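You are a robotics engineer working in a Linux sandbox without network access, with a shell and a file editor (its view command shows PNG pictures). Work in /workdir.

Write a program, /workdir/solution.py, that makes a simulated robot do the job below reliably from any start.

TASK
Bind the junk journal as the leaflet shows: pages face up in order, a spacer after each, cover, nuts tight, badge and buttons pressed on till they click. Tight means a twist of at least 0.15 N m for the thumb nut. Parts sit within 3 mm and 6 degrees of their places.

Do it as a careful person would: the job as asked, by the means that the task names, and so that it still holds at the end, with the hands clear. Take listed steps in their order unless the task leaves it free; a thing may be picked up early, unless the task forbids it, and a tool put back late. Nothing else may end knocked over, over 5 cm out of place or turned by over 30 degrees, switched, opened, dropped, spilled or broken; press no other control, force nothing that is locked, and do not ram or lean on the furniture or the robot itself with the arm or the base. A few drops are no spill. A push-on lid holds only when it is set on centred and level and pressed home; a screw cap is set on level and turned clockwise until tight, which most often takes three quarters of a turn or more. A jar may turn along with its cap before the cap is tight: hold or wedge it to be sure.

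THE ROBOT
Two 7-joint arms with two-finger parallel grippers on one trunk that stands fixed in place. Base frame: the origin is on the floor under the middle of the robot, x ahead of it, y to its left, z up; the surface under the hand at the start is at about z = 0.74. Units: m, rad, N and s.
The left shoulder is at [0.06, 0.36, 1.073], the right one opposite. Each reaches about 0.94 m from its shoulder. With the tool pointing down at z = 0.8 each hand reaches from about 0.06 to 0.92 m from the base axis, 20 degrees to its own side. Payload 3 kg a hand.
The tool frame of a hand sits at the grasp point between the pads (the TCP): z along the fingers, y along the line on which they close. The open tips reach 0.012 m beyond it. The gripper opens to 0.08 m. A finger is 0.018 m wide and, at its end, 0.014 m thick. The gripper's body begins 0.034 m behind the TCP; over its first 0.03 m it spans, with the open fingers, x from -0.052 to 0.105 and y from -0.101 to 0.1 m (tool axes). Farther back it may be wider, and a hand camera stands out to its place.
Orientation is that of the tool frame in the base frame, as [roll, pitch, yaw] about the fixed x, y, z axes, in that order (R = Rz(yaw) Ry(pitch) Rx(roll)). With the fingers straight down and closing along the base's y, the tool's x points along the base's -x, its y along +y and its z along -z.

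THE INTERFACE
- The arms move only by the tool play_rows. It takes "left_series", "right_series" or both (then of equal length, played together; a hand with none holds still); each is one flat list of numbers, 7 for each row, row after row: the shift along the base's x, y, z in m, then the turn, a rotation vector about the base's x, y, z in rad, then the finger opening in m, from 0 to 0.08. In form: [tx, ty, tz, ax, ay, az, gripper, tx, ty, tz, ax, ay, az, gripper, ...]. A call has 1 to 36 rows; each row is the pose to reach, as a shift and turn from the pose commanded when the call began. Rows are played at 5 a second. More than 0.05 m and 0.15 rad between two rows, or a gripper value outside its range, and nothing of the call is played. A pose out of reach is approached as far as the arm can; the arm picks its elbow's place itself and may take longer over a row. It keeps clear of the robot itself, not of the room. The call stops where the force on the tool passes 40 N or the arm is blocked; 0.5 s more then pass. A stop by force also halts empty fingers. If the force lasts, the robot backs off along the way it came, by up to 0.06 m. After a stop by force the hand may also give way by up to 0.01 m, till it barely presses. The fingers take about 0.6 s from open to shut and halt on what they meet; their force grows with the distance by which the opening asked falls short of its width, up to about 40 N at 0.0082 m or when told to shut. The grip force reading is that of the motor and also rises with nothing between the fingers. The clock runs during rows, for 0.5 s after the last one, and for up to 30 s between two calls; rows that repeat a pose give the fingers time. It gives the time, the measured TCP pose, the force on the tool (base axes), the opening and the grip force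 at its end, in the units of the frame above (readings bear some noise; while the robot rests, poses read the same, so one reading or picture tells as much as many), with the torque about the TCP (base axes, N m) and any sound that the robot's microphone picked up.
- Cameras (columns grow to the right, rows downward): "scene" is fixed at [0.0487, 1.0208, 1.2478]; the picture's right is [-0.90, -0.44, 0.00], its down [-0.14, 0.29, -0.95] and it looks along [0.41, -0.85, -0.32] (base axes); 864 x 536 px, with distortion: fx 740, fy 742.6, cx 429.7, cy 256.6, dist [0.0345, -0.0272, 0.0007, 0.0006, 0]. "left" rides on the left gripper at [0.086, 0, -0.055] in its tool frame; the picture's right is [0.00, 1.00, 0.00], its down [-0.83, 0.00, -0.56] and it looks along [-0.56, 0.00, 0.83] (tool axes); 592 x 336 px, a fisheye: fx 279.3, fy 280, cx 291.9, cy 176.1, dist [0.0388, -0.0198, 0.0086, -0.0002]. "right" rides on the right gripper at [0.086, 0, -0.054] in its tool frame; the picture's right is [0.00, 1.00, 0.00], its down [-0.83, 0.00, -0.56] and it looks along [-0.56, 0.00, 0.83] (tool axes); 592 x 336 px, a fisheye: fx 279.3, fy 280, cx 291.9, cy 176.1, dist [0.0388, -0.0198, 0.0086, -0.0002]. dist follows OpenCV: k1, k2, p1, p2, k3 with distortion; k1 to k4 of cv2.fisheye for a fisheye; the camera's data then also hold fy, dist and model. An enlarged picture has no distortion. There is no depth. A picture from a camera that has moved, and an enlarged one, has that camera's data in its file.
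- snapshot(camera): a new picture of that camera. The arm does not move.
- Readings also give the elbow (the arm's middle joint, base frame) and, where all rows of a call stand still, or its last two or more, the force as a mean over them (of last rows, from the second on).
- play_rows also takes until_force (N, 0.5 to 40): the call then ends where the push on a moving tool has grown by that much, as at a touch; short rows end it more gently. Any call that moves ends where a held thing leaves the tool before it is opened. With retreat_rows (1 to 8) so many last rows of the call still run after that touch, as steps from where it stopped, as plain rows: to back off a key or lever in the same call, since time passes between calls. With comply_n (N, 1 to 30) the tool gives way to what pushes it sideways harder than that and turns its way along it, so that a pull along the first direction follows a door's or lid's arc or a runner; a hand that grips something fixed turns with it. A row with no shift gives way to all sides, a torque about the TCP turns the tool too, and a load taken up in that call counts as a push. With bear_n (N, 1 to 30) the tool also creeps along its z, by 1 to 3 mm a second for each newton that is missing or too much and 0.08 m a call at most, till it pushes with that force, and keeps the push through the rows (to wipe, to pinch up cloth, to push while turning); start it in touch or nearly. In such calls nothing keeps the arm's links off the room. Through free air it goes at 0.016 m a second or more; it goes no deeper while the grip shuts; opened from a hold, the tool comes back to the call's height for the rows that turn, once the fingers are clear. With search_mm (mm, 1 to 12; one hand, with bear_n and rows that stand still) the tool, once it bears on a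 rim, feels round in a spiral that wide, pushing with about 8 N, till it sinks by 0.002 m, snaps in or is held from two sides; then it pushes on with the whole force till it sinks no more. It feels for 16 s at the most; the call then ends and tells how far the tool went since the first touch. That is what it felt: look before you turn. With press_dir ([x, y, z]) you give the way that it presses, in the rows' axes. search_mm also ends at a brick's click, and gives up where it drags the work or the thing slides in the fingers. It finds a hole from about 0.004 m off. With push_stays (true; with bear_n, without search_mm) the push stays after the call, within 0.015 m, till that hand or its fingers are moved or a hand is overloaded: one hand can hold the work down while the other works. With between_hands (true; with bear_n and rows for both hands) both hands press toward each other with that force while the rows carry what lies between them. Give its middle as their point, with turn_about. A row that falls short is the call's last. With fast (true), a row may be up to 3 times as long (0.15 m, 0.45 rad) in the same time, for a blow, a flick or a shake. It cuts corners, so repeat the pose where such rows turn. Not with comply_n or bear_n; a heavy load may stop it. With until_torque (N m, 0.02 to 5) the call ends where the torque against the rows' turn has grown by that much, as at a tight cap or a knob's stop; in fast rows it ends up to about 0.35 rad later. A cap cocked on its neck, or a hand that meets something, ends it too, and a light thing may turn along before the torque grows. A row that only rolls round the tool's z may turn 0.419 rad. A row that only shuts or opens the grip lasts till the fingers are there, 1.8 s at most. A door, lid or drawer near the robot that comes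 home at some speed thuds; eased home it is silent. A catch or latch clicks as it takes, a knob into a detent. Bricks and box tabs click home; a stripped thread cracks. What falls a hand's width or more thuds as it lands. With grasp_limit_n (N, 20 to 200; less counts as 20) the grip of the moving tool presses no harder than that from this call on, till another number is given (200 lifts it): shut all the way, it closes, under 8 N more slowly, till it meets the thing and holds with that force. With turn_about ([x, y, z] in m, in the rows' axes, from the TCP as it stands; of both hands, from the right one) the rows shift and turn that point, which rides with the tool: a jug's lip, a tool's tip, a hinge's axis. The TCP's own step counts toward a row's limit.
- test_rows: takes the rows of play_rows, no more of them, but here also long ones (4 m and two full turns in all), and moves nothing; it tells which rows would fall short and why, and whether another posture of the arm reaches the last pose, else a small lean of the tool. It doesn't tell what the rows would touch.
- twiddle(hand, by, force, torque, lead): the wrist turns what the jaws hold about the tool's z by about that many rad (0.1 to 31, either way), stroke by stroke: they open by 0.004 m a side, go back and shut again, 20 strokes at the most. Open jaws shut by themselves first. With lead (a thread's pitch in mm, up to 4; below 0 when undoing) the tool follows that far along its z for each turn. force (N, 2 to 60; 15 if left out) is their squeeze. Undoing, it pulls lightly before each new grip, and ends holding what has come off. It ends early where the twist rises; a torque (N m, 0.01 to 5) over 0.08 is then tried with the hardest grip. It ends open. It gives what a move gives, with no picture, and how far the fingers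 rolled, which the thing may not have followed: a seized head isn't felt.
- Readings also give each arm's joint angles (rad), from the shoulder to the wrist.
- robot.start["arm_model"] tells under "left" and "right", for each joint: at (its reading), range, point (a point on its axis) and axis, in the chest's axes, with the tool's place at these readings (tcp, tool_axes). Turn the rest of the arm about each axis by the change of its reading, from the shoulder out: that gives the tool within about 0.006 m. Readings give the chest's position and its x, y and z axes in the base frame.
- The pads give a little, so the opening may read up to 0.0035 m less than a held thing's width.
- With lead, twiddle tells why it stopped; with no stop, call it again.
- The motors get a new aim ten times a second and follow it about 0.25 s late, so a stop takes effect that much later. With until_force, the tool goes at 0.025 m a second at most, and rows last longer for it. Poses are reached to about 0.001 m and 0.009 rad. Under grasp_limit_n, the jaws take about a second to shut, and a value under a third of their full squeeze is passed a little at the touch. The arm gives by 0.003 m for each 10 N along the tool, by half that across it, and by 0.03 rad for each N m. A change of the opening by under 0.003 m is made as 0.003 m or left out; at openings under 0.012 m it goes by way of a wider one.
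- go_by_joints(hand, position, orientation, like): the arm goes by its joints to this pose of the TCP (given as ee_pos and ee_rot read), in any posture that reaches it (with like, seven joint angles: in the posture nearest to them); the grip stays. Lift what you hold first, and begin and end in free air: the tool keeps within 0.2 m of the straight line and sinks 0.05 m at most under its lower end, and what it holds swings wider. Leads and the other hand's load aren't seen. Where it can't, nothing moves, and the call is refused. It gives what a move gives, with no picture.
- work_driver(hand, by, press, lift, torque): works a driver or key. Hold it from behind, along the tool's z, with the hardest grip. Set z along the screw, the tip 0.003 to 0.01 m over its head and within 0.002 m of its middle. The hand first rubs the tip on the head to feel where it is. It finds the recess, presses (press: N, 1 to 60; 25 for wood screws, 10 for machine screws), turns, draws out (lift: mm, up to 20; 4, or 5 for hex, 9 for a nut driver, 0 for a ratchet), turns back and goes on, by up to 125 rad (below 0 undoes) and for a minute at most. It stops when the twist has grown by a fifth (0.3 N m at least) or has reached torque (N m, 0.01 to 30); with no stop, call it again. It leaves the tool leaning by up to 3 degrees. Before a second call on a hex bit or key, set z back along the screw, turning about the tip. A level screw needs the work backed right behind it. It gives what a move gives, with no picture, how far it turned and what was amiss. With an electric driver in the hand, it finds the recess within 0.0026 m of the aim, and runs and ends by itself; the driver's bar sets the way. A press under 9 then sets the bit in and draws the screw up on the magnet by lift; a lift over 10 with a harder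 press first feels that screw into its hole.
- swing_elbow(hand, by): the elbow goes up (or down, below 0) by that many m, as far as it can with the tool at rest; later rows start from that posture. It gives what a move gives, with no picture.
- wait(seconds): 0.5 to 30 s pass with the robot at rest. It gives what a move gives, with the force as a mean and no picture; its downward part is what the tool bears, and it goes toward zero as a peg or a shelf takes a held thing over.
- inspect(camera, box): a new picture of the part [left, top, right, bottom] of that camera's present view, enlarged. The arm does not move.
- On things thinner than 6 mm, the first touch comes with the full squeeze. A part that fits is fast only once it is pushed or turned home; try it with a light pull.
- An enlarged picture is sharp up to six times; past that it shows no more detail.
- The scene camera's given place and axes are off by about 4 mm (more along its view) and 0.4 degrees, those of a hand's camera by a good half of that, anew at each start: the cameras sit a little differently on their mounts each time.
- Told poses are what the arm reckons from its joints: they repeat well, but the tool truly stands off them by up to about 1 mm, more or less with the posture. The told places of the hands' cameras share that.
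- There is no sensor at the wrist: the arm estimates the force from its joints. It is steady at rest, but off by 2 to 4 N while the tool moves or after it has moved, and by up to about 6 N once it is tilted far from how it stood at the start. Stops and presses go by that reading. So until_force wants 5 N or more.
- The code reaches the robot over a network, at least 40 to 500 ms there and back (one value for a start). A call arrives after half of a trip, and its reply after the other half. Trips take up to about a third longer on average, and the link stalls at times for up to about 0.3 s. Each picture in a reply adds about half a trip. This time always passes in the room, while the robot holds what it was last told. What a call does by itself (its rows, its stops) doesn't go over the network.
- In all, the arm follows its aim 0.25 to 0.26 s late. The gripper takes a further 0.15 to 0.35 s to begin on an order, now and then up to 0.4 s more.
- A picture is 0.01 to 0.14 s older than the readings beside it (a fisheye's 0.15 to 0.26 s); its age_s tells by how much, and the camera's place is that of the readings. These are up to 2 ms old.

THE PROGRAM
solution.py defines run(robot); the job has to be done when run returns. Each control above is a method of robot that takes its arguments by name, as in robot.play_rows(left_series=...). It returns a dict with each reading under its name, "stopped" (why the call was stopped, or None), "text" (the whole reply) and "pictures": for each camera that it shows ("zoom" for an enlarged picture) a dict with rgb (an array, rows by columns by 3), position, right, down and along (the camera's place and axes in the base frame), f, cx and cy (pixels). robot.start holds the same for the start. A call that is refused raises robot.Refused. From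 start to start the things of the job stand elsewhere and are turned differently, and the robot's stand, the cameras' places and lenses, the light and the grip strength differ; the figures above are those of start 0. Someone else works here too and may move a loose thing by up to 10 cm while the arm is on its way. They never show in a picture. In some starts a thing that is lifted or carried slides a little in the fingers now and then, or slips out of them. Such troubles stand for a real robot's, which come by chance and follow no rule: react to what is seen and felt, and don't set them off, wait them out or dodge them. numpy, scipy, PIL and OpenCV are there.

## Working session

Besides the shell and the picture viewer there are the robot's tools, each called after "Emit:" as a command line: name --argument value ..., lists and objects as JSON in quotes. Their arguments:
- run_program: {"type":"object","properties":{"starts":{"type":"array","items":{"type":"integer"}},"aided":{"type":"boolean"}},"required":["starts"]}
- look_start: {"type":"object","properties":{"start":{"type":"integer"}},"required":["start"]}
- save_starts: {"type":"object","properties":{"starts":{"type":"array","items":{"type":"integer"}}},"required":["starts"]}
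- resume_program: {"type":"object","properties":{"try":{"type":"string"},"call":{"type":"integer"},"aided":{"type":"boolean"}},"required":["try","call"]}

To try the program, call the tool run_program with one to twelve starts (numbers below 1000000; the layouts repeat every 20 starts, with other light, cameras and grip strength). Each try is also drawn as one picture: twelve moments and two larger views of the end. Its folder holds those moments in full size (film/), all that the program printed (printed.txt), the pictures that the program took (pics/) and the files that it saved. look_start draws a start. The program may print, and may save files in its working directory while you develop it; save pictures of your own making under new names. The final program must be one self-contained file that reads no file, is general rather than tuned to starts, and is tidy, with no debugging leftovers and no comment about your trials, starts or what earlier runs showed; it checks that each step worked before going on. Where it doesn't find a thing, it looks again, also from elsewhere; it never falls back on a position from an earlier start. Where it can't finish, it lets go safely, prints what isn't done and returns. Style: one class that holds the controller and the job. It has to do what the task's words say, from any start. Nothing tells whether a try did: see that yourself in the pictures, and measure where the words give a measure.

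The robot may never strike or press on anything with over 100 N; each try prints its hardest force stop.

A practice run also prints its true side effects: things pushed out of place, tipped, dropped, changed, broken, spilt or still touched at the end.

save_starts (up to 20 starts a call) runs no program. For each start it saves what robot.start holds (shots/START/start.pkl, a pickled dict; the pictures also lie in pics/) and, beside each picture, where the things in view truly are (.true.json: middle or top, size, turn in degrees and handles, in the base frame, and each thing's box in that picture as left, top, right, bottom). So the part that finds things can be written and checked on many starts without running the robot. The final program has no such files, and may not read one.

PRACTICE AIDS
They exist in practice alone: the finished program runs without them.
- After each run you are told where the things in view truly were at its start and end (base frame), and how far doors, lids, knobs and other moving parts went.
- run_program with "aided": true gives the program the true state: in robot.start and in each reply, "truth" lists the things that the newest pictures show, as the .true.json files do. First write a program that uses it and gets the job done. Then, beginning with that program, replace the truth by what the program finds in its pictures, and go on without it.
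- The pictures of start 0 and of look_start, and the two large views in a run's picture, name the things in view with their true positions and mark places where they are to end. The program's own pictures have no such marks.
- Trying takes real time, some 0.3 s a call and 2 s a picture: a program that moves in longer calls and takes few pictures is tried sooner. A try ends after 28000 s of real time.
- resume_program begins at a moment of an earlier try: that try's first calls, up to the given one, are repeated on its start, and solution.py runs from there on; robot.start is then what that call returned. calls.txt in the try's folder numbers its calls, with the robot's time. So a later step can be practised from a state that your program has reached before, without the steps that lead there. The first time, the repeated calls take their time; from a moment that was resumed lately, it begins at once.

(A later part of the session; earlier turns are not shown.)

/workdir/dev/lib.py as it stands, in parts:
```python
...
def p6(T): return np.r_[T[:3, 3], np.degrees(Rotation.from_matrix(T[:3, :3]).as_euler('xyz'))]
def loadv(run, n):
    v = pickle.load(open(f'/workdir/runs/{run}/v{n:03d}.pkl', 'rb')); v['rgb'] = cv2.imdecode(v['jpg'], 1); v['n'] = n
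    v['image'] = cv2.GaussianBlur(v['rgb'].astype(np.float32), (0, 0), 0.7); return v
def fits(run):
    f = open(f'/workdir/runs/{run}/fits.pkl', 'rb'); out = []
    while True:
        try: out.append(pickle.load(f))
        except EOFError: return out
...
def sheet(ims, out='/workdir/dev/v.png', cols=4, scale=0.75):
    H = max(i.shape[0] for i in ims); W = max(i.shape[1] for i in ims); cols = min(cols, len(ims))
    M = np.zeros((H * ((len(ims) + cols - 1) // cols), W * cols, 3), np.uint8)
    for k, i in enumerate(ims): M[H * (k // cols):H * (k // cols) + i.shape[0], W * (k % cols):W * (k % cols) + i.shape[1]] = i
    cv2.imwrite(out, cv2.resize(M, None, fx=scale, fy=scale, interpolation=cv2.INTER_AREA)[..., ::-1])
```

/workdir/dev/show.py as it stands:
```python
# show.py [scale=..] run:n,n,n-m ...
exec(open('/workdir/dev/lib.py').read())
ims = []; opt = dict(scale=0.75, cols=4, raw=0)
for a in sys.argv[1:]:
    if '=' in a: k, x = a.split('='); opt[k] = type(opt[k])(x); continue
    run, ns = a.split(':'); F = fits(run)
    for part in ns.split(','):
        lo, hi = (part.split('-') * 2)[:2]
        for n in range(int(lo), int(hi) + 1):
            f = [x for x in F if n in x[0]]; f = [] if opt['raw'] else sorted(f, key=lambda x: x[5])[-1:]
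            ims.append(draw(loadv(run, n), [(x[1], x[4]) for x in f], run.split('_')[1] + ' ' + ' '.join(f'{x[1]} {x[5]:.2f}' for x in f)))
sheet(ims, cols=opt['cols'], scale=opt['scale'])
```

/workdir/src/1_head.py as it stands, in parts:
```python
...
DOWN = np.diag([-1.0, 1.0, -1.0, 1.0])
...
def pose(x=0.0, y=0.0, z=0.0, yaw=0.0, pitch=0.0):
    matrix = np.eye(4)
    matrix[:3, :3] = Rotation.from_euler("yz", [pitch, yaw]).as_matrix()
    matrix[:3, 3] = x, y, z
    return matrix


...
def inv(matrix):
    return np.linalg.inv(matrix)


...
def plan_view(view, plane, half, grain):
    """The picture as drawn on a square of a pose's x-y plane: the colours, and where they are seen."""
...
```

View /workdir/dev/v.png

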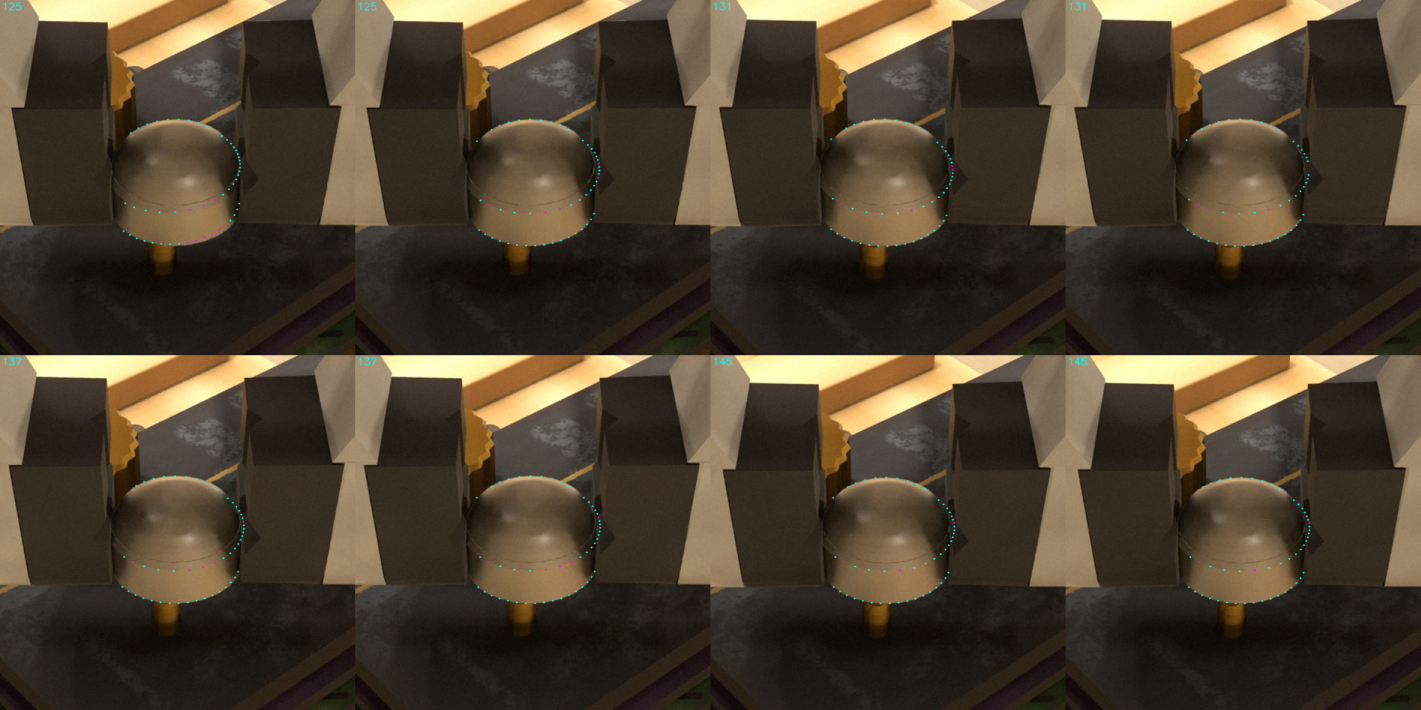

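```bash
cd /workdir; cat > dev/t1.py <<'EOF'
exec(open('/workdir/dev/lib.py').read())
run='016_start119'; F=fits(run)
for n in (29,32,34,36,38,40):
    v=loadv(run,n); f=[x for x in F if n in x[0]][0]
    print(n, p6(inv(v['jig'])@f[4]), p6(inv(v['jig'])@v['tool']@DOWN))
EOF
python3 dev/t1.py; for r in runs/01[456]_start*; do echo $r $(grep width $r/log.txt | head -2 | awk '{print $5}'); done; sed -n '436,443p' runs/016_start105/calls.txt; cat dev/t_res.py | head -30
```

```text
29 [ 22.05 -76.2    5.55   1.08   0.04   3.53] [ 11.95 -77.45  61.86   0.1    0.14   3.92]
32 [ 21.98 -76.35   5.43   1.01   0.04   3.54] [ 32.66 -76.25  62.18   0.01 -19.7    3.79]
34 [ 22.4  -76.13   5.56   0.98  -0.03   3.52] [-21.51 -79.86  62.25   0.14  20.16   4.26]
36 [ 22.59 -76.48   5.27   1.03   0.03   3.52] [ 67.74 -73.84  62.26   0.18  20.15   3.81]
38 [ 22.16 -76.16   5.58   1.11   0.05   3.55] [ 13.35 -78.08  61.27   0.27   0.13   3.99]
40 [ 22.29 -76.16   5.53   1.06   0.01   3.55] [-21.9  -79.56  60.45   0.15  -0.13   3.92]
runs/014_start40 27.3 28.7
runs/014_start50 41.3 40.5
runs/015_start40 27.5 27.5
runs/015_start50 40.8 40.9
runs/016_start103 35.8 36.4
runs/016_start105 28.2 27.9
runs/016_start112 33.5 34.3
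runs/016_start119 29.2 28.8
436 800.9 s play_rows
437 849.0 s twiddle
438 850.3 s play_rows
439 851.6 s play_rows
440 852.9 s play_rows
441 854.2 s play_rows
442 896.4 s twiddle
443 897.7 s play_rows
def restore0(robot):
    class F: start = _pk.load(open('/workdir/shots/0/start.pkl', 'rb'))
    b = Binder(F); b.robot = robot; b.reading = robot.start
    b.mount_error['right'] = nudge([-1.2, 0.0, -0.19, 3.05e-3, -0.13e-3, -1.74e-3]); b.jig = b.jig_for['right'] = pose(630.99, -49.9, 739.6); b.table = 739.6
    return b
def short(r): return ' | '.join(l for l in r['text'].split('\n') if not l.startswith(('left', 'chest', 'right_joint', 'right_elbow', 'right joints')))
```

```bash
cd /workdir; python3 - <<'EOF'
import re,glob,numpy as np
for r in sorted(glob.glob('runs/01[56]_start*')):
    name=''; out=[]
    for l in open(r+'/log.txt'):
        if '=====' in l: name=l.split()[-1]
        m=re.search(r'v(\d+)\] held \[(.*)\] ([\d.]+) ([\d.]+)',l)
        if m:
            a=np.array(m[2].split(),float)
            if abs(a[0])>1.8 or abs(a[4])>1.5 or abs(a[3])>2.5 or float(m[3])<0.85: out.append((name,m[1],a.round(1).tolist(),m[3],m[4]))
    print(r); [print('  ',*o) for o in out]
EOF
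python3 dev/show.py cols=5 scale=0.5 raw=1 016_start103:13,26,34,43,52,60
```

```text
runs/015_start40
   spacer 43 [0.6, 1.7, -13.0, 3.8, -0.1, 0.0] 0.96 0.96
   spacer 44 [0.6, 1.7, -13.0, 4.0, -0.1, 0.0] 0.98 0.98
   spacer 45 [0.6, 1.7, -12.9, 3.8, -0.1, -0.0] 0.95 0.95
runs/015_start50
   spacer 75 [-0.0, 0.7, -12.0, 2.6, 0.2, -0.1] 1.0 1.0
runs/016_start103
   badge 93 [0.7, -0.5, -14.7, -0.2, -1.5, -0.1] 1.0 0.87
runs/016_start105
   button 108 [0.4, -0.5, -13.0, -0.2, -2.1, -0.3] 0.98 0.89
runs/016_start112
   spacer 53 [-0.1, -0.6, -12.8, -3.0, 0.4, 0.1] 1.0 1.0
   spacer 54 [-0.1, -0.6, -12.8, -2.9, 0.4, 0.1] 0.99 0.99
   badge 100 [0.9, -0.7, -13.4, -0.2, -1.6, 0.3] 0.99 0.9
runs/016_start119
   badge 112 [2.2, 0.7, -15.4, -0.8, -1.2, -0.6] 0.97 0.97
   badge 113 [2.2, 0.7, -15.3, -0.8, -1.1, -0.6] 0.96 0.96
   button 125 [-4.4, 2.8, -14.5, -0.8, -9.0, 0.0] 0.8 0.78
   button 131 [-2.4, 2.7, -16.1, -0.2, -11.2, -0.1] 0.9 0.86
   button 137 [-2.1, 1.0, -11.3, -1.6, -20.8, -0.3] 0.88 0.86
   button 145 [-2.4, 3.1, -15.7, 0.1, -11.5, -0.1] 0.9 0.86
```

```bash
cd /workdir; cat > dev/t1.py <<'EOF'
exec(open('/workdir/dev/lib.py').read())
ims=[]
for run in ('016_start103','016_start112'):
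    row=[]
    F=fits(run); last=None
    for ns,kind,g,sl,w,s in F:
        if kind in('page','cover') and s>0.85:
            v=loadv(run,ns[0]); p=p6(inv(v['jig'])@w)
            if p[2]<16 and abs(p[1])>60:
                c,_=plan_view(v,w@pose(z=8.0 if kind=='page' else 7.6),50,0.25); c=c.astype(np.uint8)[::-1,::-1].copy()
                for k in range(0,401,40): c[k,::4]=(0,255,255); c[::4,k]=(0,255,255)
                c[200,:]=c[:,200]=(255,255,255)
                row.append(c[:,60:341])
    ims+=row[:6]
sheet(ims,cols=6,scale=0.9)
EOF
python3 dev/t1.py
```

```text
(no output)
```

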